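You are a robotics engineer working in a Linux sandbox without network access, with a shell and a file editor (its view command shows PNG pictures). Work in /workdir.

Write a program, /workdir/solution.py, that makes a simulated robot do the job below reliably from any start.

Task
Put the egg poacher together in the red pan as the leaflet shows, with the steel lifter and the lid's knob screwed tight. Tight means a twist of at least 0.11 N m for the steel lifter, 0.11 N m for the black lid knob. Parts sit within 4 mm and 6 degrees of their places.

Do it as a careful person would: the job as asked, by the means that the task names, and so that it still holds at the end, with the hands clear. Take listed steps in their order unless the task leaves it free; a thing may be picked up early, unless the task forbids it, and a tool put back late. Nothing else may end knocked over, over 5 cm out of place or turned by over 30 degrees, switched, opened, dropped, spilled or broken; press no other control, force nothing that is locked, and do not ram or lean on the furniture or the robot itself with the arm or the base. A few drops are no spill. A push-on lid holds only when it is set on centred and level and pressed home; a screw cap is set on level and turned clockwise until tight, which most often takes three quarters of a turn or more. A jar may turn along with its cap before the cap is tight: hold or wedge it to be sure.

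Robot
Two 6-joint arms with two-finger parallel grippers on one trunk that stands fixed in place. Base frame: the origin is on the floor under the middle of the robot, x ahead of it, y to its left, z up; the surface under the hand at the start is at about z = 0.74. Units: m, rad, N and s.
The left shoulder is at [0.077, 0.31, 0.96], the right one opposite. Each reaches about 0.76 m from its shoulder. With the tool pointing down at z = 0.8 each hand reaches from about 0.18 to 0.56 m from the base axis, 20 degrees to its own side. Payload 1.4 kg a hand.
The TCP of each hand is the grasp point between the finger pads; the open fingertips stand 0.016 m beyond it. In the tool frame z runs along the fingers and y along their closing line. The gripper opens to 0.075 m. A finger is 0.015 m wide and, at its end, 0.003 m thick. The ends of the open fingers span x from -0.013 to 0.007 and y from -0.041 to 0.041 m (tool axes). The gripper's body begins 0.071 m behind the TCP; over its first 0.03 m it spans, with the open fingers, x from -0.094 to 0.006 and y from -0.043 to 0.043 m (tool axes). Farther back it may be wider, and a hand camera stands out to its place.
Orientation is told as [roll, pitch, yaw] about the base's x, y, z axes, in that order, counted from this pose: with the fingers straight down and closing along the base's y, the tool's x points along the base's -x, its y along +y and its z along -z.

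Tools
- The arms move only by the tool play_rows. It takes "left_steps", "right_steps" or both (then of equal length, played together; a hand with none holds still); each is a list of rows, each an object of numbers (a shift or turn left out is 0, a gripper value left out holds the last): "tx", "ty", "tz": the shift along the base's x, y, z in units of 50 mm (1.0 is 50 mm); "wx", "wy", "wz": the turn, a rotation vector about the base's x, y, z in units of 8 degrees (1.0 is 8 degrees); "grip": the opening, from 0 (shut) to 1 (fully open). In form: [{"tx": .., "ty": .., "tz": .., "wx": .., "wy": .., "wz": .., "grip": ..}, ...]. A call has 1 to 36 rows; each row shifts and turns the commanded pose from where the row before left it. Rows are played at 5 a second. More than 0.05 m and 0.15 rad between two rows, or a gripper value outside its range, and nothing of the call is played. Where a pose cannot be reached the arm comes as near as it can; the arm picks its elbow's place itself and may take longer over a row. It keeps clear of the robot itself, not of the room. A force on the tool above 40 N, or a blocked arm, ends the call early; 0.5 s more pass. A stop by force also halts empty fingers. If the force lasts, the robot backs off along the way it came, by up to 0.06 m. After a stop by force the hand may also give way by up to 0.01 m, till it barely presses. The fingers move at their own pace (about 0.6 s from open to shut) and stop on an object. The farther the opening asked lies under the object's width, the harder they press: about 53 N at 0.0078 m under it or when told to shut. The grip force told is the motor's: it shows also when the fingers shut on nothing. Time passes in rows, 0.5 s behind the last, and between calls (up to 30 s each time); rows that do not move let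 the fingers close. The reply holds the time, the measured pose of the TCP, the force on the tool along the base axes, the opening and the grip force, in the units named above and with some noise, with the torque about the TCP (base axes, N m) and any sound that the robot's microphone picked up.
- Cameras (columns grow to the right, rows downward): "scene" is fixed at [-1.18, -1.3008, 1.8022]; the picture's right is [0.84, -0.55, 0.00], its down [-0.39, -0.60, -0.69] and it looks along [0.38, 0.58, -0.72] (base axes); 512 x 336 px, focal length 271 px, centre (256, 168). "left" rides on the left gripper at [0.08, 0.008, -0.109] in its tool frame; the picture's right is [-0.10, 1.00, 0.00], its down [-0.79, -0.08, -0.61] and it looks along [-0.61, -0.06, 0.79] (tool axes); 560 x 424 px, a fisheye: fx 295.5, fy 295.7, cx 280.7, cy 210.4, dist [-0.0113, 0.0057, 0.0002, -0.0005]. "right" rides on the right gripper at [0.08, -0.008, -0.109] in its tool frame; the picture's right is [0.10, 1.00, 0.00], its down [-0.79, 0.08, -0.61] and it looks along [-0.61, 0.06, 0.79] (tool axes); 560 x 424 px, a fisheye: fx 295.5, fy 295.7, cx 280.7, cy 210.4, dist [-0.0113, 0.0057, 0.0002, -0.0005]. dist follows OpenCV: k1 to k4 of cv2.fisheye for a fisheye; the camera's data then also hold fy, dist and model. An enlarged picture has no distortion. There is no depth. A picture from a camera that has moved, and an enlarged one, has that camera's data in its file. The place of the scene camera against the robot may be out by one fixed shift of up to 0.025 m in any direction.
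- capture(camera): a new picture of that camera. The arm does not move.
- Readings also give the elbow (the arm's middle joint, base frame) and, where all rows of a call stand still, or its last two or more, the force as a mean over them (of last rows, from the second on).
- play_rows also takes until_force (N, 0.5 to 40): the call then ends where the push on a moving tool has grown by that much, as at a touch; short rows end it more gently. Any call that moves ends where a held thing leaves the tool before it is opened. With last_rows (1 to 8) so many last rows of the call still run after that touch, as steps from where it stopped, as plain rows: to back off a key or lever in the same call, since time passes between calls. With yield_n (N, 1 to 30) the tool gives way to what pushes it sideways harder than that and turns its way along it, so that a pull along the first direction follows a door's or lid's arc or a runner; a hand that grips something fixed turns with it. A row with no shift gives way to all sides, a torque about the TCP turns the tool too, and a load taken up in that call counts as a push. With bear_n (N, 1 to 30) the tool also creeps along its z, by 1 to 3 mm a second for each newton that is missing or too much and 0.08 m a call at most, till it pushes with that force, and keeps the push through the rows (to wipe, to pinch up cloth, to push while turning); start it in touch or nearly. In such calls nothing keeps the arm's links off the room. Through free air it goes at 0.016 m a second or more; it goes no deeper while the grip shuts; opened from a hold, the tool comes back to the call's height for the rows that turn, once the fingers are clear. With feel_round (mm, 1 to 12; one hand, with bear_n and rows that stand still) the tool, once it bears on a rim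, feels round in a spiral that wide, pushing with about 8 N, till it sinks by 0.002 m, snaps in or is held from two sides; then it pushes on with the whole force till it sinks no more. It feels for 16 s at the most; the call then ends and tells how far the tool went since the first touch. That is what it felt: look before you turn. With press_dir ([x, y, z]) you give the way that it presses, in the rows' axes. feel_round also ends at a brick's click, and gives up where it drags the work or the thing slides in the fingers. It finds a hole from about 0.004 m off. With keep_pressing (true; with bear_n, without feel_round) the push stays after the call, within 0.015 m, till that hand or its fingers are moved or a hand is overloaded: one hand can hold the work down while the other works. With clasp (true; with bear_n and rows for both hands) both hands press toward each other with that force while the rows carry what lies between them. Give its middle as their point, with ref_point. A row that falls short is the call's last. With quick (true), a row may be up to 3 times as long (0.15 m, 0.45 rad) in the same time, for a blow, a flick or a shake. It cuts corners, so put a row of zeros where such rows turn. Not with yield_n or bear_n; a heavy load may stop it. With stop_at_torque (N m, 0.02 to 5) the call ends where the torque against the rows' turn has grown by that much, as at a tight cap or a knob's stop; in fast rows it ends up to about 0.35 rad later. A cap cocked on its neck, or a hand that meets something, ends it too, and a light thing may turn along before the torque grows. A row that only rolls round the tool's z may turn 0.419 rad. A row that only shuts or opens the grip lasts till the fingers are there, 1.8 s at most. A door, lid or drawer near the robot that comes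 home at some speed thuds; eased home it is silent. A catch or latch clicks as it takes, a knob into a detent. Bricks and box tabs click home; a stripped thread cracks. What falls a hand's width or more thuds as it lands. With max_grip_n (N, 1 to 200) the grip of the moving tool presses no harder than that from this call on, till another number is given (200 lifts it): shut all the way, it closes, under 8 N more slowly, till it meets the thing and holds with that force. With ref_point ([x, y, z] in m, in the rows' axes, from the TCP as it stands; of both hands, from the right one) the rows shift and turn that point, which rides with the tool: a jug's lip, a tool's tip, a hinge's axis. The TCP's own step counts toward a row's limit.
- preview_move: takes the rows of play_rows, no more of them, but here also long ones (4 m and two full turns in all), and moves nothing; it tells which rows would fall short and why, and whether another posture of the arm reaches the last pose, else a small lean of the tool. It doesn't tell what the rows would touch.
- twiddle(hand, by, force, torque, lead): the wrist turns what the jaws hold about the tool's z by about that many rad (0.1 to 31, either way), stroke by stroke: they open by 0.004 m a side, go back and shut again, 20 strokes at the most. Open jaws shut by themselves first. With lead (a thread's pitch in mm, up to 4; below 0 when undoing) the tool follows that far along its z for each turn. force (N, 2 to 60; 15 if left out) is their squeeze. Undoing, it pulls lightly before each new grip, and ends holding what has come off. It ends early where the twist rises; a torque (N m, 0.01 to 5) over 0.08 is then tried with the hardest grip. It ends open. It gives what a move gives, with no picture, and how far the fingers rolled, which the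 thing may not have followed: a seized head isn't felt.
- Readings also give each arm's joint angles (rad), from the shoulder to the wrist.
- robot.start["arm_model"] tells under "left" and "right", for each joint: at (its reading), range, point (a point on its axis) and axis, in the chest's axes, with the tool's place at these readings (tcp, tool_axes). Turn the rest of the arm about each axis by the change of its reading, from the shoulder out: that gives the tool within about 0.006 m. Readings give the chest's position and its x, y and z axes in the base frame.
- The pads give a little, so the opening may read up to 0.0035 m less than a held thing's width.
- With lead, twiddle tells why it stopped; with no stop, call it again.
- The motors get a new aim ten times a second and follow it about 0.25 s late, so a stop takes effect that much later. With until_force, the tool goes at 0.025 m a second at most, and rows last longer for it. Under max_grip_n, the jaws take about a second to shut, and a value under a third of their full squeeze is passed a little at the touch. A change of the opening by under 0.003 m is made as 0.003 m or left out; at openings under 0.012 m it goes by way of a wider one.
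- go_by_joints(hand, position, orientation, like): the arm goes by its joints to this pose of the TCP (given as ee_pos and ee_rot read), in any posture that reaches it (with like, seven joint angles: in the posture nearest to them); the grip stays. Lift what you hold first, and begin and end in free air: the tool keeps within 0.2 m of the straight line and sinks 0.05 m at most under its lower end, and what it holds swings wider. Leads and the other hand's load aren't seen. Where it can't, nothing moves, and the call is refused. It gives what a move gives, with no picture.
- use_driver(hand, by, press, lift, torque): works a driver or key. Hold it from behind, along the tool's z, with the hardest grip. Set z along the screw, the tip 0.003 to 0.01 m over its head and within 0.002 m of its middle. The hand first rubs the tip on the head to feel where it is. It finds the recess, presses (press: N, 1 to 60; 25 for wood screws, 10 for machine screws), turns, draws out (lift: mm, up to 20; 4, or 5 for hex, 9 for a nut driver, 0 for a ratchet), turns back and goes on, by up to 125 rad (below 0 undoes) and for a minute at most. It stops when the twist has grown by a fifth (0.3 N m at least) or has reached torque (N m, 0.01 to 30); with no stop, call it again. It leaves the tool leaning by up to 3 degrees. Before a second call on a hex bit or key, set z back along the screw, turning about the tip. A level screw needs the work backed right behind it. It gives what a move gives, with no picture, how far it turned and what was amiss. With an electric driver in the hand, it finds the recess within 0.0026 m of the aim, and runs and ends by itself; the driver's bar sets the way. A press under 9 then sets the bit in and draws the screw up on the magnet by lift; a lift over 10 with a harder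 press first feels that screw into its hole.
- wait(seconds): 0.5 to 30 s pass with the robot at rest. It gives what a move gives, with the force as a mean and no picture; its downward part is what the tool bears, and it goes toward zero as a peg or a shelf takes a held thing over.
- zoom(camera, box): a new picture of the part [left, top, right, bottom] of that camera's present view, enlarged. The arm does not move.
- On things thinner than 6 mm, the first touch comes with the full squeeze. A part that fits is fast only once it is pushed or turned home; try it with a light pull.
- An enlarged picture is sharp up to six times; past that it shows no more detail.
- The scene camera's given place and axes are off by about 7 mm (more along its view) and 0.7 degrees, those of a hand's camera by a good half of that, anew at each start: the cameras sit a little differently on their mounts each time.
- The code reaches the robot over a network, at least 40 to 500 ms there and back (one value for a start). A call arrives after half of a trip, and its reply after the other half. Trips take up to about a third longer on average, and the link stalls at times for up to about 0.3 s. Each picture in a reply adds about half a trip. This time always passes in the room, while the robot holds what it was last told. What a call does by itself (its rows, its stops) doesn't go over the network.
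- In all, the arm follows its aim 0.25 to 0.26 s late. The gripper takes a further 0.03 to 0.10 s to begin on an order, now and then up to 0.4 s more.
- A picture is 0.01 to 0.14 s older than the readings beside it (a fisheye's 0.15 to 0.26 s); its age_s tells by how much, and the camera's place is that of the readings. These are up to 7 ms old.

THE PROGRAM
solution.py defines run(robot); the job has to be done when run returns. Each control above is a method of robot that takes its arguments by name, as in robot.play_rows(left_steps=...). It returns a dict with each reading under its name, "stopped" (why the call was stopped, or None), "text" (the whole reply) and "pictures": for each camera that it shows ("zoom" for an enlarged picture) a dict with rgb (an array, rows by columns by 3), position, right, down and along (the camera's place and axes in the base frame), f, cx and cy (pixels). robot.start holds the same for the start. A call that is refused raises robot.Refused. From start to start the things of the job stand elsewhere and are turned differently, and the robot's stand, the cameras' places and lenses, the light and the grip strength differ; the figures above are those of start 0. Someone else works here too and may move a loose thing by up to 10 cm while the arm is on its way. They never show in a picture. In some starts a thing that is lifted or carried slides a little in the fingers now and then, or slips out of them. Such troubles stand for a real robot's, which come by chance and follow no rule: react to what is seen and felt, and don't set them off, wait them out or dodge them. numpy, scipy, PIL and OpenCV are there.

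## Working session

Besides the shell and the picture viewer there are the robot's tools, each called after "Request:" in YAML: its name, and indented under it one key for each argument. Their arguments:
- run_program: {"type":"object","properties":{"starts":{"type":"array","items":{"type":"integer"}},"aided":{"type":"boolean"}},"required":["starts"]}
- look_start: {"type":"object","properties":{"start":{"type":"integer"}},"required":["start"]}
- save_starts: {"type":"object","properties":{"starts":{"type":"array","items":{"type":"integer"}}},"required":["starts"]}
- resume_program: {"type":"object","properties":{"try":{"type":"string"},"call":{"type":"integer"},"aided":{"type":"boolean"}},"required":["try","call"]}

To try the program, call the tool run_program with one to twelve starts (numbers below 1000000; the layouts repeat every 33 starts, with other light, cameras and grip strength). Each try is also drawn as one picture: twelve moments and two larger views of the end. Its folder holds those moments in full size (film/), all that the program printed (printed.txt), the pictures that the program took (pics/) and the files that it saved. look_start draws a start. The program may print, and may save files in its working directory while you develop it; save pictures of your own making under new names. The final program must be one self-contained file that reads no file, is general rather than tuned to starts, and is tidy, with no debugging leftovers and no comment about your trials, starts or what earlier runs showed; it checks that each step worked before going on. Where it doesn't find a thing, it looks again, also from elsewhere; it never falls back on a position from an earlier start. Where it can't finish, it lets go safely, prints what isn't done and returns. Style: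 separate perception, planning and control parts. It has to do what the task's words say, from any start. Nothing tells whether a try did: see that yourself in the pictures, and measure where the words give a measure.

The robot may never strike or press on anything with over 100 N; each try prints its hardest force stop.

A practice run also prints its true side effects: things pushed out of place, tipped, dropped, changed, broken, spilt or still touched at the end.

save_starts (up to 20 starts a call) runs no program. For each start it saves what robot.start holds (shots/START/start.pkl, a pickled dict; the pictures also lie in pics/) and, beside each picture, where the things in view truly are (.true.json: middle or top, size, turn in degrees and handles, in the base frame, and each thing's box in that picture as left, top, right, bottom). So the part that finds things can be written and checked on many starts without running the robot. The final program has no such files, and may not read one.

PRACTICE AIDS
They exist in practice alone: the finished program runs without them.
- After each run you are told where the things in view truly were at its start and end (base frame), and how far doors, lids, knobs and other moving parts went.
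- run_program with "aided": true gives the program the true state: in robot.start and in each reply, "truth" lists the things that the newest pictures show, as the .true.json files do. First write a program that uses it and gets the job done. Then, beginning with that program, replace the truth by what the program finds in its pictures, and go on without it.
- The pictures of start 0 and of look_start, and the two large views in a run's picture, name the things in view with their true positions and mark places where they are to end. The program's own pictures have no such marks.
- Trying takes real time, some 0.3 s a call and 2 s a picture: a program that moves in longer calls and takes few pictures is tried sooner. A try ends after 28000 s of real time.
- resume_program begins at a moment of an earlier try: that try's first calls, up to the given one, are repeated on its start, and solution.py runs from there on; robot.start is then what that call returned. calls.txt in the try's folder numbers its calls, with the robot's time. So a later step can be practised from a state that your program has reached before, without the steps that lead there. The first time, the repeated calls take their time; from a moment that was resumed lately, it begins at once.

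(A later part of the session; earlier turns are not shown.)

```bash
cd /workdir; cat src/c_view.py src/d_fit.py
```

```text
# ======================================================================================
# Perception
# ======================================================================================

def sample(image, uv):
    """Bilinear samples of an image at an array of pixel positions."""
    flat = np.asarray(uv, np.float32).reshape(-1, 2)
    padded = np.zeros((len(flat) // 1024 * 1024 + 1024, 2), np.float32)
    padded[:len(flat)] = flat
    values = cv2.remap(image, padded.reshape(-1, 1024, 2), None, cv2.INTER_LINEAR)
    return values.reshape(len(padded), -1)[:len(flat)].reshape(np.shape(uv)[:-1] + image.shape[2:])


def blur(image, sigma):
    return cv2.GaussianBlur(image, (0, 0), sigma)


def squared_slopes(image):
    """The gradient of a picture's logarithm as a complex number (down, right), squared."""
    soft = np.log(blur(image, 0.8) + 20)
    return ((cv2.Sobel(soft, -1, 0, 1) + 1j * cv2.Sobel(soft, -1, 1, 0)) ** 2).mean(-1)


def edginess(image, _=None, faint=0.3):
    """Near one on an edge that is more than faint, with twice the angle of its normal as the phase."""
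    squares = squared_slopes(image)
    return squares / (abs(squares) + faint ** 2)


def given_pose(picture):
    axes = np.array([picture["right"], picture["down"], picture["along"]]).T
    return shift(picture["position"]) @ rotate(Rotation.from_matrix(axes).as_rotvec())


class View:
    """A hand camera's picture, with the true pose of the camera and what the hand hides."""

    def __init__(self, picture, model, opening):
        self.picture, self.side, self.opening = picture, model.side, opening
        self.rgb = picture["rgb"].astype(np.float32)
        self.f = picture["f"]
        self.focal = np.array([picture["f"], picture.get("fy", picture["f"])])
        self.centre = np.array([picture["cx"], picture["cy"]])
        self.lens = picture["dist"] if picture.get("model") == "fisheye" else None
        read_tool = given_pose(picture) @ inverse(model.given_mount)
        self.q = joints_for(self.side, read_tool)
        self.place(model)

    def place(self, model, pose=None):
        self.pose = model.tool(self.q) @ model.mount if pose is None else pose
        self.tool = self.pose @ inverse(model.mount)
        self.eye = self.pose[:3, 3]
        self.free = self._free_mask()

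    def edges(self):
        scale = min(1, 450 / self.f)
        edges = edginess(cv2.resize(self.rgb, None, fx=scale, fy=scale, interpolation=cv2.INTER_AREA), faint=0.13)
        edges = blur(np.dstack([edges.real, edges.imag]), scale * self.f / 300)
        return cv2.resize(edges, self.free.shape[::-1]) * self.free[..., None]

    def discount(self, things):
        """Takes the outlines of known things out of the picture's edges."""
        for thing in things:
            points, tangents = thing.shape.outline(thing.pose, self.eye)
            dashes = self.project(points[:, None] + np.array([[-5 * MM], [5 * MM]]) * tangents[:, None])
            cv2.polylines(self.edges, np.int32(np.rint(dashes)), False, (0, 0), 4)

    def _bend(self, angle):
        return 1 + np.polyval(np.r_[self.lens[::-1], 0], angle ** 2)

    def project(self, points, pose=None):
        pose = self.pose if pose is None else pose
        local = (points - pose[:3, 3]) @ pose[:3, :3]
        if self.lens is None:
            scale = 1 / np.maximum(local[..., 2], 1e-4)
        else:
            radius = np.hypot(local[..., 0], local[..., 1]) + 1e-12
            angle = np.arctan2(radius, local[..., 2])
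            scale = angle * self._bend(angle) / radius
        return self.centre + self.focal * local[..., :2] * scale[..., None]

    def local_rays(self, uv):
        xy = (uv - self.centre) / self.focal
        if self.lens is None:
            return unit(np.concatenate([xy, np.ones_like(xy[..., :1])], -1))
        bent = angle = np.linalg.norm(xy, axis=-1, keepdims=True)
        for _ in range(4):
            angle = bent / self._bend(angle)
        return np.concatenate([unit(xy) * np.sin(angle), np.cos(angle)], -1)

    def on_level(self, uv, z):
        """Where the rays through these pixels meet the level z."""
        rays = self.local_rays(np.asarray(uv, float)) @ self.pose[:3, :3].T
        return self.eye + rays * (z - self.eye[2]) / np.minimum(rays[..., 2:], -1e-3)

    def edge_pixels(self, points, tangents, pose=None):
        """Where an outline's points fall in the picture, and its normals there."""
        uv = self.project(points, pose)
        along = unit(self.project(points + 1e-4 * tangents, pose) - uv)
        return uv, along[..., ::-1] * [-1, 1]

    def hide(self, mask, points):
        """Clears the picture of a convex body in a mask."""
        hull = cv2.convexHull(np.int32(np.clip(self.project(points), -3000, 3000)))
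        cv2.fillConvexPoly(mask, hull, 0)

    def _free_mask(self):
        mask = np.ones(self.rgb.shape[:2], np.uint8)
        for hull in hand_hulls(self.opening):
            self.hide(mask, transform(self.tool, hull))
        if self.lens is not None:
            rows, columns = np.indices(mask.shape)
            mask[np.hypot(columns - self.centre[0], rows - self.centre[1]) > 1.04 * self.f] = 0
        size = 2 * int(max(2, self.f / 250)) + 1
        return cv2.erode(mask, np.ones((size, size)), borderValue=0).astype(np.float32)

    def sees(self, points):
        return sample(self.free, self.project(points)) > 0.99


def level_grid(step, x_range, y_range):
    """The points of a map on the floor, with x along its rows and y along its columns."""
    x, y = np.meshgrid(np.arange(*x_range, step), np.arange(*y_range, step), indexing="ij")
    return np.stack([x, y, np.zeros_like(x)], -1)


def top_view(view, grid, hiders=()):
    """The picture laid onto a level grid, and where it is valid."""
    uv, free = view.project(grid), view.free.copy()
    for thing in hiders:
        view.hide(free, transform(thing.pose, thing.shape.sparse))
    return sample(view.rgb, uv), (sample(free, uv) > 0.99) & (length(grid - view.eye) < 0.55)


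def erode(mask, size):
    return cv2.erode(mask.astype(np.uint8), np.ones((size, size))) > 0


def dilate(mask, size):
    return ~erode(~mask, size)


def reddish(image, _=None):
    red, green, blue = np.moveaxis(blur(image, 1.2), -1, 0)
    return (red > 1.5 * green) & (green < 1.5 * blue) & (blue < 1.8 * green)


def yellowish(image, _=None):
    red, green, blue = np.moveaxis(blur(image, 1.2), -1, 0)
    return (green > 1.7 * blue) & (red > 0.9 * green) & (red < 1.55 * green)


def wooden(image, _=None):
    red, green, blue = np.moveaxis(blur(image, 1.2), -1, 0)
    return (red > 1.15 * blue + 4) & (red < 1.45 * green) & (green < 1.65 * blue)


def balance(views):
    """Takes the colour cast out of one camera's pictures of the table, by their two main tints: wood and grey."""
    grid = level_grid(8 * MM, (0.0, 0.9), (-0.8, 0.8)) + TABLE_Z * Z
    logs = np.log(np.vstack([image[valid] for image, valid in (top_view(view, grid) for view in views)]) + 1)
    tints = logs - logs[:, 1:2]
    between = tints.mean(0)
    for _ in range(6):
        warm = (tints - between) @ (1, 0, -1) > 0
        between = (np.median(tints[warm], 0) + np.median(tints[~warm], 0)) / 2
    for view in views:
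        view.rgb *= (1.08, 1, 0.89) / np.exp(between)


def strongest_edges(profile, offsets):
    """The offset and height of the peak in each row of edge strengths."""
    best = np.clip(profile.argmax(1), 1, len(offsets) - 2)
    before, peak, after = (profile[np.arange(len(best)), best + k] for k in (-1, 0, 1))
    fraction = 0.5 * (after - before) / np.maximum(2 * peak - before - after, 1e-9)
    return offsets[best] + np.clip(fraction, -1, 1) * (offsets[1] - offsets[0]), peak


def best_of(scored, count):
    return [item for _, item in sorted(scored, key=lambda entry: -entry[0])[:count]]


def jacobian(function, x, step=1e-5):
    value = function(x)
    return np.stack([(function(x + step * e) - value) / step for e in np.eye(len(x))], -1)


# ---- Calibration: the readings are some degrees off, anew at each start ---------------

def finger_edges(views, model):
    """Finds the open fingers' outline in the mean of one camera's pictures.

    Returns the outline's points in the tool frame, their pixels and the normals there.
    """
    half = 500 * views[0].opening
    lines = (((-8.7, 0, 14), (-35.05, 0, -25)), ((7.7, 5.3, -6), (7.7, 1.73, 14)),
             ((7.7, 17.8, -40), (7.7, 6.16, -12)))
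    points, tangents = [], []
    for sign, (a, b) in itertools.product((1, -1), lines):
        a, b = ((np.array(p) + [0, half, 0]) * [1, sign, 1] * MM for p in (a, b))
        points += list(np.linspace(a, b, 14)[1:-1])
        tangents += [unit(b - a) * sign] * 12
    points, tangents, view = np.array(points), np.array(tangents), views[0]
    grey = np.mean([v.rgb for v in views], axis=(0, 3))
    soft = blur(np.log(grey + 10), 1.5)
    _, normals = view.edge_pixels(points, tangents, model.mount)
    steps, best = np.arange(-16, 17), []
    for z in steps:
        uv = view.project(points - lattice(steps, steps, [z])[:, None] * MM, model.mount)
        contrast = np.clip(sample(soft, uv + 2 * normals) - sample(soft, uv - 2 * normals), -0.3, 0.3).mean(1)
        best.append((contrast.max(), uv[contrast.argmax()].copy()))
    uv = best_of(best, 1)[0]
    offsets = np.arange(-4, 4.1, 0.5)
    line = uv[:, None] + offsets[:, None] * normals[:, None]
    sharp = blur(grey, 0.8)
    rise = sample(sharp, line + normals[:, None]) - sample(sharp, line - normals[:, None])
    return points, uv + strongest_edges(rise, offsets)[0][:, None] * normals, normals


def grain_features(view):
    """SIFT features of the table's wood grain: their places, descriptors and rays."""
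    step = 1.25 * MM
    grid = level_grid(step, (0.14, 0.9), view.eye[1] + np.array([-0.45, 0.45])) + TABLE_Z * Z
    image, valid = top_view(view, grid)
    mask = erode(valid & wooden(image), 7)
    grey, weight = image.mean(-1), mask.astype(np.float32)
    grain = blur(grey, 0.7) * (blur(weight, 8) + 1e-6) / (blur(grey * weight, 8) + 1e-3) - 1
    grain = np.clip(128 + 700 * grain * weight, 0, 255).astype(np.uint8)
    sift = cv2.SIFT_create(1500, contrastThreshold=0.01)
    found = {k.pt: k for k in sift.detect(grain, erode(mask, 5).astype(np.uint8))}
    keys, descriptors = sift.compute(grain, [cv2.KeyPoint(*k.pt, k.size, 0) for k in found.values()])
    places = grid[0, 0] + np.array([(k.pt[1], k.pt[0], 0) for k in keys]).reshape(-1, 3) * step
    return places[:, :2], descriptors, view.local_rays(view.project(places))


def grain_matches(views):
    """Spots of the table seen in two pictures: the pictures' numbers and the two rays."""
    features, numbers, rays = [grain_features(v) for v in views], [], []
    for i, j in itertools.combinations(range(len(views)), 2):
        (xy_i, sift_i, rays_i), (xy_j, sift_j, rays_j) = features[i], features[j]
        if min(len(xy_i), len(xy_j)) < 20:
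            continue
        pairs = np.array([(a.queryIdx, a.trainIdx) for a, b in cv2.BFMatcher().knnMatch(sift_i, sift_j, 2)
                          if a.distance < 0.8 * b.distance], int).reshape(-1, 2)
        pairs = pairs[np.linalg.norm(xy_i[pairs[:, 0]] - xy_j[pairs[:, 1]], axis=1) < 0.12]
        if len(pairs) < 12:
            continue
        _, agree = cv2.findHomography(xy_i[pairs[:, 0]], xy_j[pairs[:, 1]], cv2.RANSAC, 1.5 * MM)
        pairs = pairs[agree[:, 0] > 0]
        if len(pairs) >= 12:
            for a, b in pairs[::1 + len(pairs) // 80]:
                numbers.append((i, j))
                rays.append((rays_i[a], rays_j[b]))
    return np.array(numbers, int).reshape(-1, 2), np.array(rays).reshape(-1, 2, 3)


def calibrate(views, models):
    """Fits each arm's joint offsets and camera mount, and each picture's pose.

    The wood grain has to agree between all pictures, and the fingers have to lie where the
    camera sees them. Returns the new arm models and the median misfit on the table.
    """
    numbers, rays = grain_matches(views)
    own = {s: [i for i, v in enumerate(views) if v.side == s] for s in SIDES}
    fingers = {s: finger_edges([views[i] for i in own[s]], models[s]) for s in SIDES}
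    play = np.repeat([0.6 * MM, 0.1 * DEG], 3)
    poses, joints = np.array([v.pose for v in views]), np.array([v.q for v in views])
    errors, count = np.array([models[s].errors for s in SIDES]), len(views)
    size = 6 * count + errors.size

    def spots(step):
        moved = nudged(poses, step)[numbers]
        world = np.einsum("nkij,nkj->nki", moved[..., :3, :3], rays)
        return moved[..., :2, 3] + world[..., :2] * (TABLE_Z - moved[..., 2:3, 3]) / world[..., 2:]

    def arm_misfit(side, error):
        model = ArmModel(side, models[side].given_mount, error)
        points, uv, normals = fingers[side]
        outline = ((views[own[side][0]].project(points, model.mount) - uv) * normals).sum(1)
        cameras = difference(poses[own[side]], model.tool(joints[own[side]]) @ model.mount)
        return np.r_[(cameras / play).ravel(), (error - model.USUAL) / model.SPREAD, outline / 0.3]

    for tolerance in np.geomspace(40 * MM, 0.8 * MM, 14).tolist() + [0.8 * MM] * 4:
        gaps = -np.diff(spots(np.zeros(6)), axis=1)[:, 0]
        weight = 1 / (1.5 * MM) / np.sqrt(1 + (gaps ** 2).sum(1) / tolerance ** 2)
        slopes = jacobian(spots, np.zeros(6)) * np.array([1, -1])[:, None, None] * weight[:, None, None, None]
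        rows = np.broadcast_to(2 * np.arange(len(gaps))[:, None, None, None] + np.arange(2)[:, None], slopes.shape)
        columns = np.broadcast_to(6 * numbers[:, :, None, None] + np.arange(6), slopes.shape)
        table = sparse.csr_matrix((slopes.ravel(), (rows.ravel(), columns.ravel())), (gaps.size, size))
        normal, pull = (table.T @ table).toarray(), table.T @ (gaps * weight[:, None]).ravel()
        for k, side in enumerate(SIDES):
            misfit = arm_misfit(side, errors[k])
            block = np.zeros((len(misfit), size))
            block[:, 6 * count + 15 * k:][:, :15] = jacobian(lambda e: arm_misfit(side, e), errors[k])
            for row, i in enumerate(own[side]):
                block[6 * row:6 * row + 6, 6 * i:6 * i + 6] = np.diag(1 / play)
            trust, edge = np.ones(len(misfit)), slice(-len(fingers[side][0]), None)
            trust[edge] /= 1 + (misfit[edge] * 0.5 * MM / tolerance) ** 2
            normal, pull = normal + block.T * trust @ block, pull + block.T * trust @ misfit
        step = -np.linalg.solve(normal, pull)
        poses = nudged(poses, step[:6 * count].reshape(-1, 6))
        errors = errors + step[6 * count:].reshape(2, -1)
    fitted = {s: ArmModel(s, models[s].given_mount, e) for s, e in zip(SIDES, errors)}
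    for view, pose in zip(views, poses):
        view.place(fitted[view.side], pose)
    return fitted, np.median(np.linalg.norm(gaps, axis=1)) if len(gaps) > 200 else np.inf


# ---- Fitting a shape's outline to the edges in pictures ------------------------------

def softened(view, level):
    return blur(view.rgb, 1.4 ** level)


def edges_near(view, points, tangents, reach):
    """Searches a picture across an outline, up to the reach to either side.

    Returns the directions of search, and for each point the offsets and the worth (0 to 1)
    of its best edges.
    """
    across = unit(np.cross(tangents, points - view.eye))
    pixel = np.median(length(points - view.eye)) / view.f
    step = max(reach / 16, 0.7 * pixel)
    count = int(max(4, reach / step)) + 2
    offsets = np.arange(-count, count + 1) * step
    uv = view.project(points)
    normal = (view.project(points + step * across) - uv) / step
    along = unit(normal)[:, ::-1] * [-1, 1] * (2 * step / pixel)
    strips = uv[:, None] + offsets[:, None] * normal[:, None] + np.multiply.outer([-1, 0, 1], along)[:, :, None]
    colour = sample(softened(view, round(np.log(max(0.8 * step / pixel, 0.7)) / np.log(1.4))), strips)
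    mean = colour.mean(0)
    strength = length(mean[:, 2:] - mean[:, :-2]) - 0.4 * length(colour[2] - colour[0])[:, 1:-1]
    before, here, after = strength[:, :-2], strength[:, 1:-1], strength[:, 2:]
    contrast = np.maximum(here, 0) / (length(mean[:, 2:-2]) + 60)
    worth = contrast ** 2 / (contrast ** 2 + 0.025 ** 2) * (here > before) * (here >= after)
    places = offsets[2:-2] + 0.5 * step * (after - before) / np.maximum(2 * here - before - after, 1e-6)
    best = np.argsort(-worth, axis=1)[:, :4]
    return across, np.take_along_axis(places, best, 1), np.take_along_axis(worth, best, 1), step


class Evidence:
    """The edges near a shape's outline in some pictures, as a function of a small step of its pose."""

    def __init__(self, shape, pose, views, reach, others=(), marks_only=False):
        self.centre, self.count, found = shape.centre(pose), 0, []
        for view in views:
            points, tangents = shape.outline(pose, view.eye, marks_only)
            seen = view.sees(points)
            for other in others:
                if other.shape.may_hide(other.pose, self.centre, shape.radius, view.eye):
                    seen &= ~other.shape.hides(other.pose, points, view.eye)
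            if seen.sum() >= 8:
                across, places, worth, step = edges_near(view, points[seen], tangents[seen], reach)
                slopes = np.c_[across, np.cross(points[seen] - self.centre, across)]
                slack = np.hypot(1.3 * step, (0.15 if len(views) == 1 else 0.6) * MM)
                found.append((slopes / slack, places / slack, worth))
                self.count += len(worth)
        found = found or [(np.zeros((1, 6)), np.zeros((1, 4)), np.zeros((1, 4)))]
        self.slopes, self.places, self.worth = (np.vstack(column) for column in zip(*found))

    def matches(self, steps, stride=1):
        misses = self.places[::stride].astype(np.float32) - (steps @ self.slopes[::stride].T).astype(np.float32)[..., None]
        return self.worth[::stride].astype(np.float32) * np.exp(-0.5 * misses ** 2)

    def score(self, steps, stride=1):
        return self.matches(steps, stride).max(-1).mean(-1)

    def surplus(self, steps):
        """How many more of the outline's points are found than by chance."""
        return (self.score(steps) - 0.3) * self.count

    def search(self, spread):
        """The best step among random ones, drawn ever closer round the best."""
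        random, centre, width = np.random.default_rng(0), np.zeros(6), spread
        for _ in range(4):
            steps = np.r_[[centre], centre + width * random.normal(size=(400, 6))]
            merit = self.score(steps, 1 + len(self.slopes) // 200) - 0.004 * ((steps / spread) ** 2).sum(1)
            centre, width = steps[merit.argmax()], 0.55 * width
        return centre

    def refine(self, step, offset, spread):
        """Weighted least squares from a step, held by a prior from which the pose is already offset."""
        rows = np.arange(len(self.slopes))
        for _ in range(6):
            matches = self.matches(step)
            best = matches.argmax(1)
            weighted = self.slopes.T * matches[rows, best] * 40 / len(rows)
            step = np.linalg.solve(weighted @ self.slopes + np.diag(spread ** -2.0),
                                   weighted @ self.places[rows, best] - offset / spread ** 2)
        return step


def fit(shape, pose, views, spread, others=(), reaches=(12 * MM, 4 * MM, 1.5 * MM)):
    """The pose near a given one that best lays the shape's outline on the pictures' edges.

    The spread tells how far off the given pose may be. Returns the pose and a score: the share
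    of the outline that was found, less where little of it is in sight.
    """
    total = np.zeros(6)
    for reach in reaches:
        evidence = Evidence(shape, pose, views, reach, others)
        limit = np.repeat([0.4 * reach, 0.4 * reach / shape.radius], 3)
        step = evidence.refine(evidence.search(np.minimum(spread, limit)), total, spread)
        pose = shift(evidence.centre + step[:3]) @ rotate(step[3:]) @ shift(-evidence.centre) @ pose
        total += step
    return pose, evidence.score(step) * evidence.count / (evidence.count + 10)
```

```bash
cd /workdir; cat src/e_find.py src/e_world.py
```

```text
# ---- Finding things on the table -----------------------------------------------------

MAP_STEP = 2 * MM
MAP = level_grid(MAP_STEP, (0.0, 0.9), (-0.7, 0.84))


def map_cells(points):
    """The rows and columns of the map under these points."""
    cells = np.rint((points[..., :2] - MAP[0, 0, :2]) / MAP_STEP).astype(int)
    return tuple(np.moveaxis(np.clip(cells, 0, np.array(MAP.shape[:2]) - 1), -1, 0))


def pooled(views, z, feature, hiders=(), kind=np.float32):
    """A map of a feature of the pictures on the level z: its mean over those that see each spot."""
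    total, count = np.zeros(MAP.shape[:2], kind), np.full(MAP.shape[:2], 0.5, np.float32)
    for view in views:
        window = tuple(slice(*ends) for ends in map_cells(view.eye + np.array([[-0.45], [0.45]])))
        image, valid = top_view(view, MAP[window] + z * Z, hiders)
        valid = erode(valid, 5)
        total[window] += feature(image, valid) * valid
        count[window] += valid
    return total / count


def busyness(image, valid):
    """Large where edges of several directions lie close together, as on a small thing."""
    squares = squared_slopes(image) * valid
    edges = squares / np.sqrt(abs(squares) + 0.1)
    return blur(abs(edges), 4) - np.hypot(blur(edges.real, 4), blur(edges.imag, 4))


def peaks(response, count, spacing):
    """The cells of the highest local maxima of a map."""
    cells = np.argwhere((response == ndimage.maximum_filter(response, int(spacing / MAP_STEP))) & (response > 0))
    return cells[np.argsort(-response[tuple(cells.T)])[:count]]


def trace_guesses(shape, views, height, levels, yaws, allowed):
    """Upright poses at which the edges on the table match those that a large thing has at one height."""
    points, tangents = shape.outline(np.eye(4), 3 * Z)
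    level = (abs(points[:, 2] - height) < 2 * MM) & (abs(tangents[:, 2]) < 0.1)
    spectra = []
    for yaw in yaws:
        trace = np.zeros(MAP.shape[:2], np.complex64)
        cells = np.rint(transform(spin(Z, yaw), points[level])[:, :2] / MAP_STEP).astype(int)
        trace[tuple(cells.T)] = -np.exp(2j * (heading(tangents[level]) + yaw))
        spectra.append(fft.fft2(trace).conj())
    guesses = []
    for z in levels:
        edges = fft.fft2(pooled(views, z + height, edginess, kind=np.complex64))
        responses = np.array([blur(fft.ifft2(edges * spectrum).real, 1) for spectrum in spectra])
        guesses += [shift(MAP[i, j] + z * Z) @ spin(Z, yaws[responses[:, i, j].argmax()])
                    for i, j in peaks(responses.max(0) * allowed, 3, 0.05)]
    return guesses


def views_of(shape, pose, views, others, count=5):
    """The nearest views that show a thing's middle."""
    if len(views) == 1:
        return views
    centre = shape.centre(pose)[None]
    showing = [view for view in views if shape.large and view.sees(transform(pose, shape.sparse)).mean() > 0.4
               or view.sees(centre)[0] and not any(o.shape.hides(o.pose, centre, view.eye)[0] for o in others)]
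    return sorted(showing, key=lambda view: length(view.eye - centre[0]))[:count]


def scan(shape, pose, views, offsets):
    """The two offsets of a pose at which a thing's outline best runs along the pictures' edges: merits and poses."""
    merits = np.zeros(len(offsets))
    for view in views:
        points, tangents = (array[::1 + len(array) // 50] for array in shape.outline(pose, view.eye))
        _, normals = view.edge_pixels(points, tangents)
        doubled = np.c_[normals[:, 1] ** 2 - normals[:, 0] ** 2, 2 * normals.prod(1)]
        merits += (sample(view.edges, view.project(points + offsets[:, None])) * doubled).sum(-1).mean(-1)
    first = merits.argmax()
    second = np.where(length((offsets - offsets[first])[:, :2]) > 5 * MM, merits, -np.inf).argmax()
    return [(merits[k], shift(offsets[k]) @ pose) for k in (first, second)]


def spot_guesses(shape, spot, views):
    """The poses at rest near a spot on the ground that best match the pictures' edges, some for each tilt."""
    steps, guesses = np.arange(-20, 21, 2), []
    offsets = lattice(steps, steps, (0, 5, 10) if len(views) > 1 else (5,)) * MM
    for lean in shape.tilts:
        poses = shape.resting(spot, spin(Z, around(1 + int(19.5 * np.sin(lean)))) @ spin(Y, lean))
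        found = [entry for pose in poses for entry in scan(shape, pose, views, offsets)]
        guesses += best_of(found, 1 + len(found) // (3 + 4 * len(views)) * 2)
    return guesses


def fall_guesses(shape, spot, heights, views):
    """The poses that best match the pictures' edges, of a thing that leans anyhow on whatever is round a spot."""
    steps, found = np.arange(-84, 85, 4 if shape.large else 3), []
    offsets = lattice(steps, steps, [0]) * MM
    heights, (rows, columns) = cv2.dilate(heights, np.ones((3, 3))), map_cells(spot + offsets)
    spacing, steepest = (5, 40) if shape.large else (22.5, 180)
    for lean in np.arange(0, steepest + 1, spacing) * DEG:
        for turn in spin(Z, around(1 + int(360 * np.sin(lean) / spacing))) @ spin(Y, lean):
            pose = shape.resting(spot, turn)
            points = transform(pose, shape.sparse[::7])
            across = np.rint((points - spot)[:, :2] / MAP_STEP).astype(int)
            below = heights.take((rows[:, None] + across[:, 0]) * MAP.shape[1] + columns[:, None] + across[:, 1], mode="clip")
            offsets[:, 2] = (below - points[:, 2]).max(1) - 1 * MM
            found += scan(shape, pose, views, offsets)
    return best_of(found, 20)


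def slide_guesses(pose, tool):
    """The poses that a held thing may have slid or swung to between the fingers."""
    pads, slides = tool @ shift(PAD), lattice(np.arange(-45, 46, 15) * DEG, (0, 6 * MM))
    return list(shift(np.outer(-slides[:, 1], Z)) @ pads @ spin(Y, slides[:, 0]) @ inverse(pads) @ pose)


def best_spin(shape, pose, views, others, limit):
    """The pose turned about its own axis, within a limit, if its marks are clearly better found so."""
    options, fine = [], np.arange(-2, 3) * 1.2 * DEG
    for angle in wrap(np.arange(0, shape.period, 6 * DEG), shape.period) if shape.marks and limit else ():
        if abs(angle) <= limit:
            evidence = Evidence(shape, pose @ spin(Z, angle), views, 8 * MM, others, marks_only=True)
            surplus = evidence.surplus(np.outer(fine, np.r_[0, 0, 0, axis_of(pose)]))
            options.append((surplus.max(), angle + fine[surplus.argmax()]) if angle else (surplus.max() + 4, 0.0))
    return pose @ spin(Z, best_of(options, 1)[0]) if options else pose


def best_fit(shape, guesses, views, others, spin_limit=np.pi):
    """The best pose that comes of several rough guesses, and its score."""
    spread, rough, fine = np.repeat([5 * MM, min(12 * DEG, 8 * MM / shape.radius)], 3), [], [(None, 0)]
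    for pose in guesses:
        pose, score = fit(shape, pose, views_of(shape, pose, views, others), spread, others, (8 * MM, 4 * MM))
        rough.append((score, pose))
    tried = []
    for pose in best_of(rough, 3):
        if not any(apart(pose, p) < 4 * MM and axis_of(pose) @ axis_of(p) > 0.99 for p in tried):
            tried.append(pose)
            showing = views_of(shape, pose, views, others)
            pose = best_spin(shape, pose, showing, others, spin_limit)
            fine.append(fit(shape, pose, showing, spread, others, (4 * MM, 2 * MM)))
    return max(fine, key=lambda entry: entry[1])


# ---- What is known of the table ------------------------------------------------------

SEEN_WELL, SURE = 0.42, 0.58  # scores of a fit: enough where a thing is expected, and enough anywhere

# How far a thing may be from its expected pose: along x, y and z, and turned about them.
ROUGHLY, AT_REST, HELD = np.array([(5, 5, 5, 6, 6, 6), (3, 3, 1.2, 1, 1, 3), (1, 1, 1, 1.5, 1.5, 1.5)]) * np.repeat([MM, DEG], 3)


@dataclass(eq=False)
class Thing:
    shape: Shape
    pose: np.ndarray = None  # None while it isn't found
    former: np.ndarray = None  # where it was before it got lost
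    candidates: list = field(default_factory=list)  # poses that need a closer look

    @property
    def centre(self):
        return self.shape.centre(self.pose)


def shadow(points, margin=0.0):
    """The cells of the map under a convex body."""
    mask = np.zeros(MAP.shape[:2], np.uint8)
    cv2.fillConvexPoly(mask, cv2.convexHull(np.int32(np.stack(map_cells(points)[::-1], -1))), 1)
    return dilate(mask > 0, 1 + 2 * int(margin / MAP_STEP))


def cloud_of(thing):
    return transform(thing.pose, thing.shape.cloud)


def spun_like(shape, pose, reference):
    """Among the poses at which a thing looks the same, the one nearest to a reference."""
    turn = yaw_of(inverse(pose) @ reference)
    return pose @ spin(Z, turn - wrap(turn, shape.period) if shape.period else turn)


class World:
    """The things of the job and the ground that they lie on."""

    def __init__(self):
        self.pan, self.leaflet, self.plate, self.lid, self.knob, self.lifter = (
            Thing(shape) for shape in (PAN, LEAFLET, PLATE, LID, KNOB, LIFTER))
        self.boards, self.cups = [Thing(BOARD) for _ in range(2)], [Thing(CUP) for _ in range(4)]
        self.things = [self.pan, self.leaflet, *self.boards, self.plate, self.lid, *self.cups, self.knob, self.lifter]
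        self.assembly = {self.pan: np.eye(4)}  # what is put together so far, with its pose in the pan's frame
        self.table = self.cloth = self.rack = np.zeros(MAP.shape[:2], bool)

    def known(self, *but):
        return [t for t in self.things if t.pose is not None and t.shape is not BOARD and t not in but]

    def loose(self, *but):
        """The things that may be moved, each by itself."""
        return [t for t in self.things if t.shape not in (BOARD, LEAFLET) and t not in but
                and (t is self.pan or t not in self.assembly)]

    def mount(self, thing, pose):
        self.assembly[thing], thing.pose = inverse(self.pan.pose) @ pose, pose

    def lose(self, thing, former):
        thing.former = former
        for member in self.assembly if thing is self.pan else [thing]:
            member.pose = None

    def move(self, thing, pose):
        """Notes a thing's pose. What is put together moves as one, but the plate may turn in the pan."""
        if thing not in self.assembly:
            thing.pose = pose
            return
        pan = levelled(pose) if thing is self.pan else shift(place_of(pose) - place_of(thing.pose)) @ self.pan.pose
        turn = spin(Z, yaw_of(pose) - yaw_of(thing.pose) if thing is self.plate else 0.0)
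        for member, local in self.assembly.items():
            self.assembly[member] = local if member is self.pan else turn @ local
            member.pose = pan @ self.assembly[member]

    def ground(self):
        """The height of the table and the boards, over the map."""
        ground = np.full(MAP.shape[:2], TABLE_Z, np.float32)
        for board in self.boards:
            if board.pose is not None:
                ground[shadow(cloud_of(board))] = TABLE_Z + 10 * MM
        return ground

    def heights(self, *but):
        """The height of everything but some things, over the map."""
        heights = self.ground() + 9 * MM * self.rack + 45 * MM * self.cloth
        for thing in self.known(*but):
            points = cloud_of(thing)
            np.maximum.at(heights, map_cells(points), points[:, 2])
        return heights

    def looks(self, thing, views):
        """The shape that a thing shows in some views.

        The rims of the cups that are in count as part of the plate. So they do of the pan,
        in place of its handles, unless both of those are in sight to tell how it is turned.
        """
        rims = [Lathe(CUP_RIM, 5, inverse(thing.pose) @ cup.pose) for cup in self.cups
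                if cup in self.assembly and thing in (self.pan, self.plate)]
        if thing is self.pan and not any(view.sees(transform(thing.pose, HANDLES)).all() for view in views):
            return Shape(PAN.name, PAN.solids[:1] + rims)
        return Shape(PLATE.name, PLATE.solids + rims) if rims and thing is self.plate else thing.shape

    def fit(self, thing, views, spread, pose=None):
        """The thing's pose near where it is expected, and the score of that."""
        limit = np.minimum(spread, np.repeat([1, 2 * spread[0] / thing.shape.radius], 3))
        reaches, pose = np.geomspace(2.4 * spread[0], 1.5 * MM, 3), thing.pose if pose is None else pose
        return fit(self.looks(thing, views), pose, views, limit, self.known(thing), reaches)

    def grounded(self, thing, eye):
        """The pose of a small part, whose distance is hard to see, slid along the line of sight onto the ground."""
        points, ray = cloud_of(thing), thing.centre - eye
        gap = (points[:, 2] - self.ground()[map_cells(points)]).min()
        return shift(-ray / ray[2] * gap * (thing.shape in (LIFTER, KNOB) and abs(gap) < 8 * MM)) @ thing.pose

    def measure(self, thing, view, spread):
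        """A thing's pose in one picture and its score: the expected pose refined, unless another fits clearly better."""
        shape, others = self.looks(thing, [view]), self.known(thing)
        pose, score = self.fit(thing, [view], spread, self.grounded(thing, view.eye) if spread is AT_REST else None)
        limit = 0 if spread is HELD else np.pi if thing.shape is CUP else 45 * DEG
        guesses = [best_spin(shape, thing.pose, [view], others, limit)]
        if spread is HELD and score < SURE:
            guesses = slide_guesses(thing.pose, view.tool)
        other, rival = best_fit(shape, guesses, [view], others, limit)
        if rival > score + 0.03 + 8 / (len(shape.outline(pose, view.eye)[0]) + 1):
            return spun_like(thing.shape, other, thing.pose), rival
        return pose, score

    def map_all(self, views):
        """Finds the table's top by its wood, cloth by its red checks, and all things."""
        wood = erode(pooled(views, TABLE_Z, wooden) > 0.45, 7)
        labels, _ = ndimage.label(wood)
        sizes = np.bincount(labels.ravel())[labels]
        self.table = shadow(MAP[wood & (sizes > 0.3 * sizes[wood].max(initial=0))])
        for thing in self.things[:2]:
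            self.search(thing, views)
        red = pooled(views, TABLE_Z + 0.015, reddish, self.known()) > 0.2
        for thing in self.things[2:6]:
            self.search(thing, views)
        self.cloth = dilate(red, 29) & self.table
        for thing in self.things[:6]:
            if thing.pose is not None:
                self.cloth &= ~shadow(cloud_of(thing), 0.04 * (thing in self.things[:2]))
        for thing in self.things[6:]:
            self.search(thing, views)
        if self.plate.pose is not None:
            self.rack = shadow(cloud_of(self.plate))

    def free_for(self, shape):
        """The cells of the map at which the middle of a thing may lie."""
        free = dilate(self.table, 31) & ~self.cloth
        for other in self.things:
            if other.pose is not None and (other.shape is not BOARD or shape is BOARD):
                free &= ~shadow(cloud_of(other), 0.1 * (shape is BOARD))
        return free

    def guesses(self, thing, views):
        """Rough poses at which a thing may lie, in groups by their spot, and how much each spot stands out."""
        shape, free, grounds = thing.shape, self.free_for(thing.shape), TABLE_Z + np.array([0, 10, 20]) * MM
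        traces = {PAN: (RIM, grounds[:1], [0], free),
                  LEAFLET: (0, grounds[:1], np.arange(-30, 30, 1.5) * DEG, erode(self.table, 61)),
                  BOARD: (10 * MM, grounds[:1], np.arange(-45, 45, 2) * DEG, free),
                  PLATE: (PLATE_TOP, grounds, np.arange(0, 90, 10) * DEG, free),
                  LID: (10 * MM, grounds[:2], [0], free)}
        if thing.former is not None:
            yield [thing.former], 1
        if shape in traces:
            yield trace_guesses(shape, views, *traces[shape]), 1
        else:
            feature, count = (yellowish, 2) if shape is CUP else (busyness, 6)
            response = blur(pooled(views, TABLE_Z + shape.middle[2] + 2 * MM, feature, self.known()), 4) * free
            for i, j in peaks(response, count, 0.04):
                spot = MAP[i, j] + TABLE_Z * Z
                showing = views_of(shape, shape.resting(spot, np.eye(4)), views, self.known())
                yield spot_guesses(shape, spot, showing), response[i, j] / response.max()
        if thing.former is not None and thing is not self.pan:
            spot, showing = shape.centre(thing.former), views_of(shape, thing.former, views, (), count=4)
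            for view in showing:
                view.discount([other for other in self.things if other.pose is not None])
            yield fall_guesses(shape, np.r_[spot[:2], TABLE_Z + 0.03], self.heights(), showing), 1

    def search(self, thing, views):
        """Looks for a thing where it was and all over the table; unless it is sure, the candidates are kept."""
        found = []
        for guesses, weight in self.guesses(thing, views):
            pose, score = best_fit(thing.shape, guesses, views, self.known())
            found += [(score + 0.2 * weight, pose)] * int(score > 0.25)
            if score > SURE + 0.1:
                break
        thing.candidates = [] if any(merit > SURE + 0.15 for merit, _ in found) else best_of(found, 5)
        for pose in best_of(found, 1):
            self.move(thing, pose if thing.former is None or thing is not self.pan else spun_like(PAN, pose, thing.former))
        return max([merit for merit, _ in found], default=0)

    def refind(self, thing, view):
        """Finds how a part lies that is about where it was thought, from an enlarged picture."""
        shape, guesses = thing.shape, [thing.pose]
        if shape.large:
            guesses += list(shift(np.outer([-0.01, 0.01], unit(thing.centre - view.eye))) @ thing.pose)
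        elif self.fit(thing, [view], ROUGHLY)[1] < 0.75:
            guesses += spot_guesses(shape, np.r_[thing.centre[:2], cloud_of(thing)[:, 2].min() - 5 * MM], [view])
        pose, score = best_fit(shape, guesses, [view], self.known(thing))
        if score >= SEEN_WELL:
            self.move(thing, spun_like(shape, pose, thing.pose))
            self.move(thing, self.measure(thing, view, AT_REST)[0])
        return score

    def update(self, views, *but):
        """Checks that the loose things are where they were, and looks for those that aren't."""
        missing, doubtful = [thing for thing in self.loose(*but) if thing.pose is None], []
        for thing in missing:
            self.search(thing, views)
        for thing in self.loose(*but, *missing):
            showing = views_of(thing.shape, thing.pose, views, self.known(thing))
            pose, score = self.fit(thing, showing, ROUGHLY)
            if score > SURE:
                self.move(thing, pose)
            elif len(showing) > 1:
                doubtful.append(thing)
        for thing in doubtful:
            self.lose(thing, thing.pose)
        for thing in self.loose(*but):
            if thing in doubtful or doubtful and thing.pose is None:
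                self.search(thing, views)

    def doubted(self, view, *but):
        """The loose things near the hand that a view ought to show, but doesn't."""
        doubted = []
        for thing in self.loose(*but):
            if thing.pose is not None and apart(thing.pose, view.tool) < 0.13 + thing.shape.radius:
                points, _ = thing.shape.outline(thing.pose, view.eye)
                hidden = [other.shape.hides(other.pose, points, view.eye) for other in self.known(thing)]
                if (view.sees(points) & ~np.any(hidden, 0)).mean() > 0.6 and self.fit(thing, [view], ROUGHLY)[1] < 0.4:
                    doubted.append(thing)
        return doubted
```

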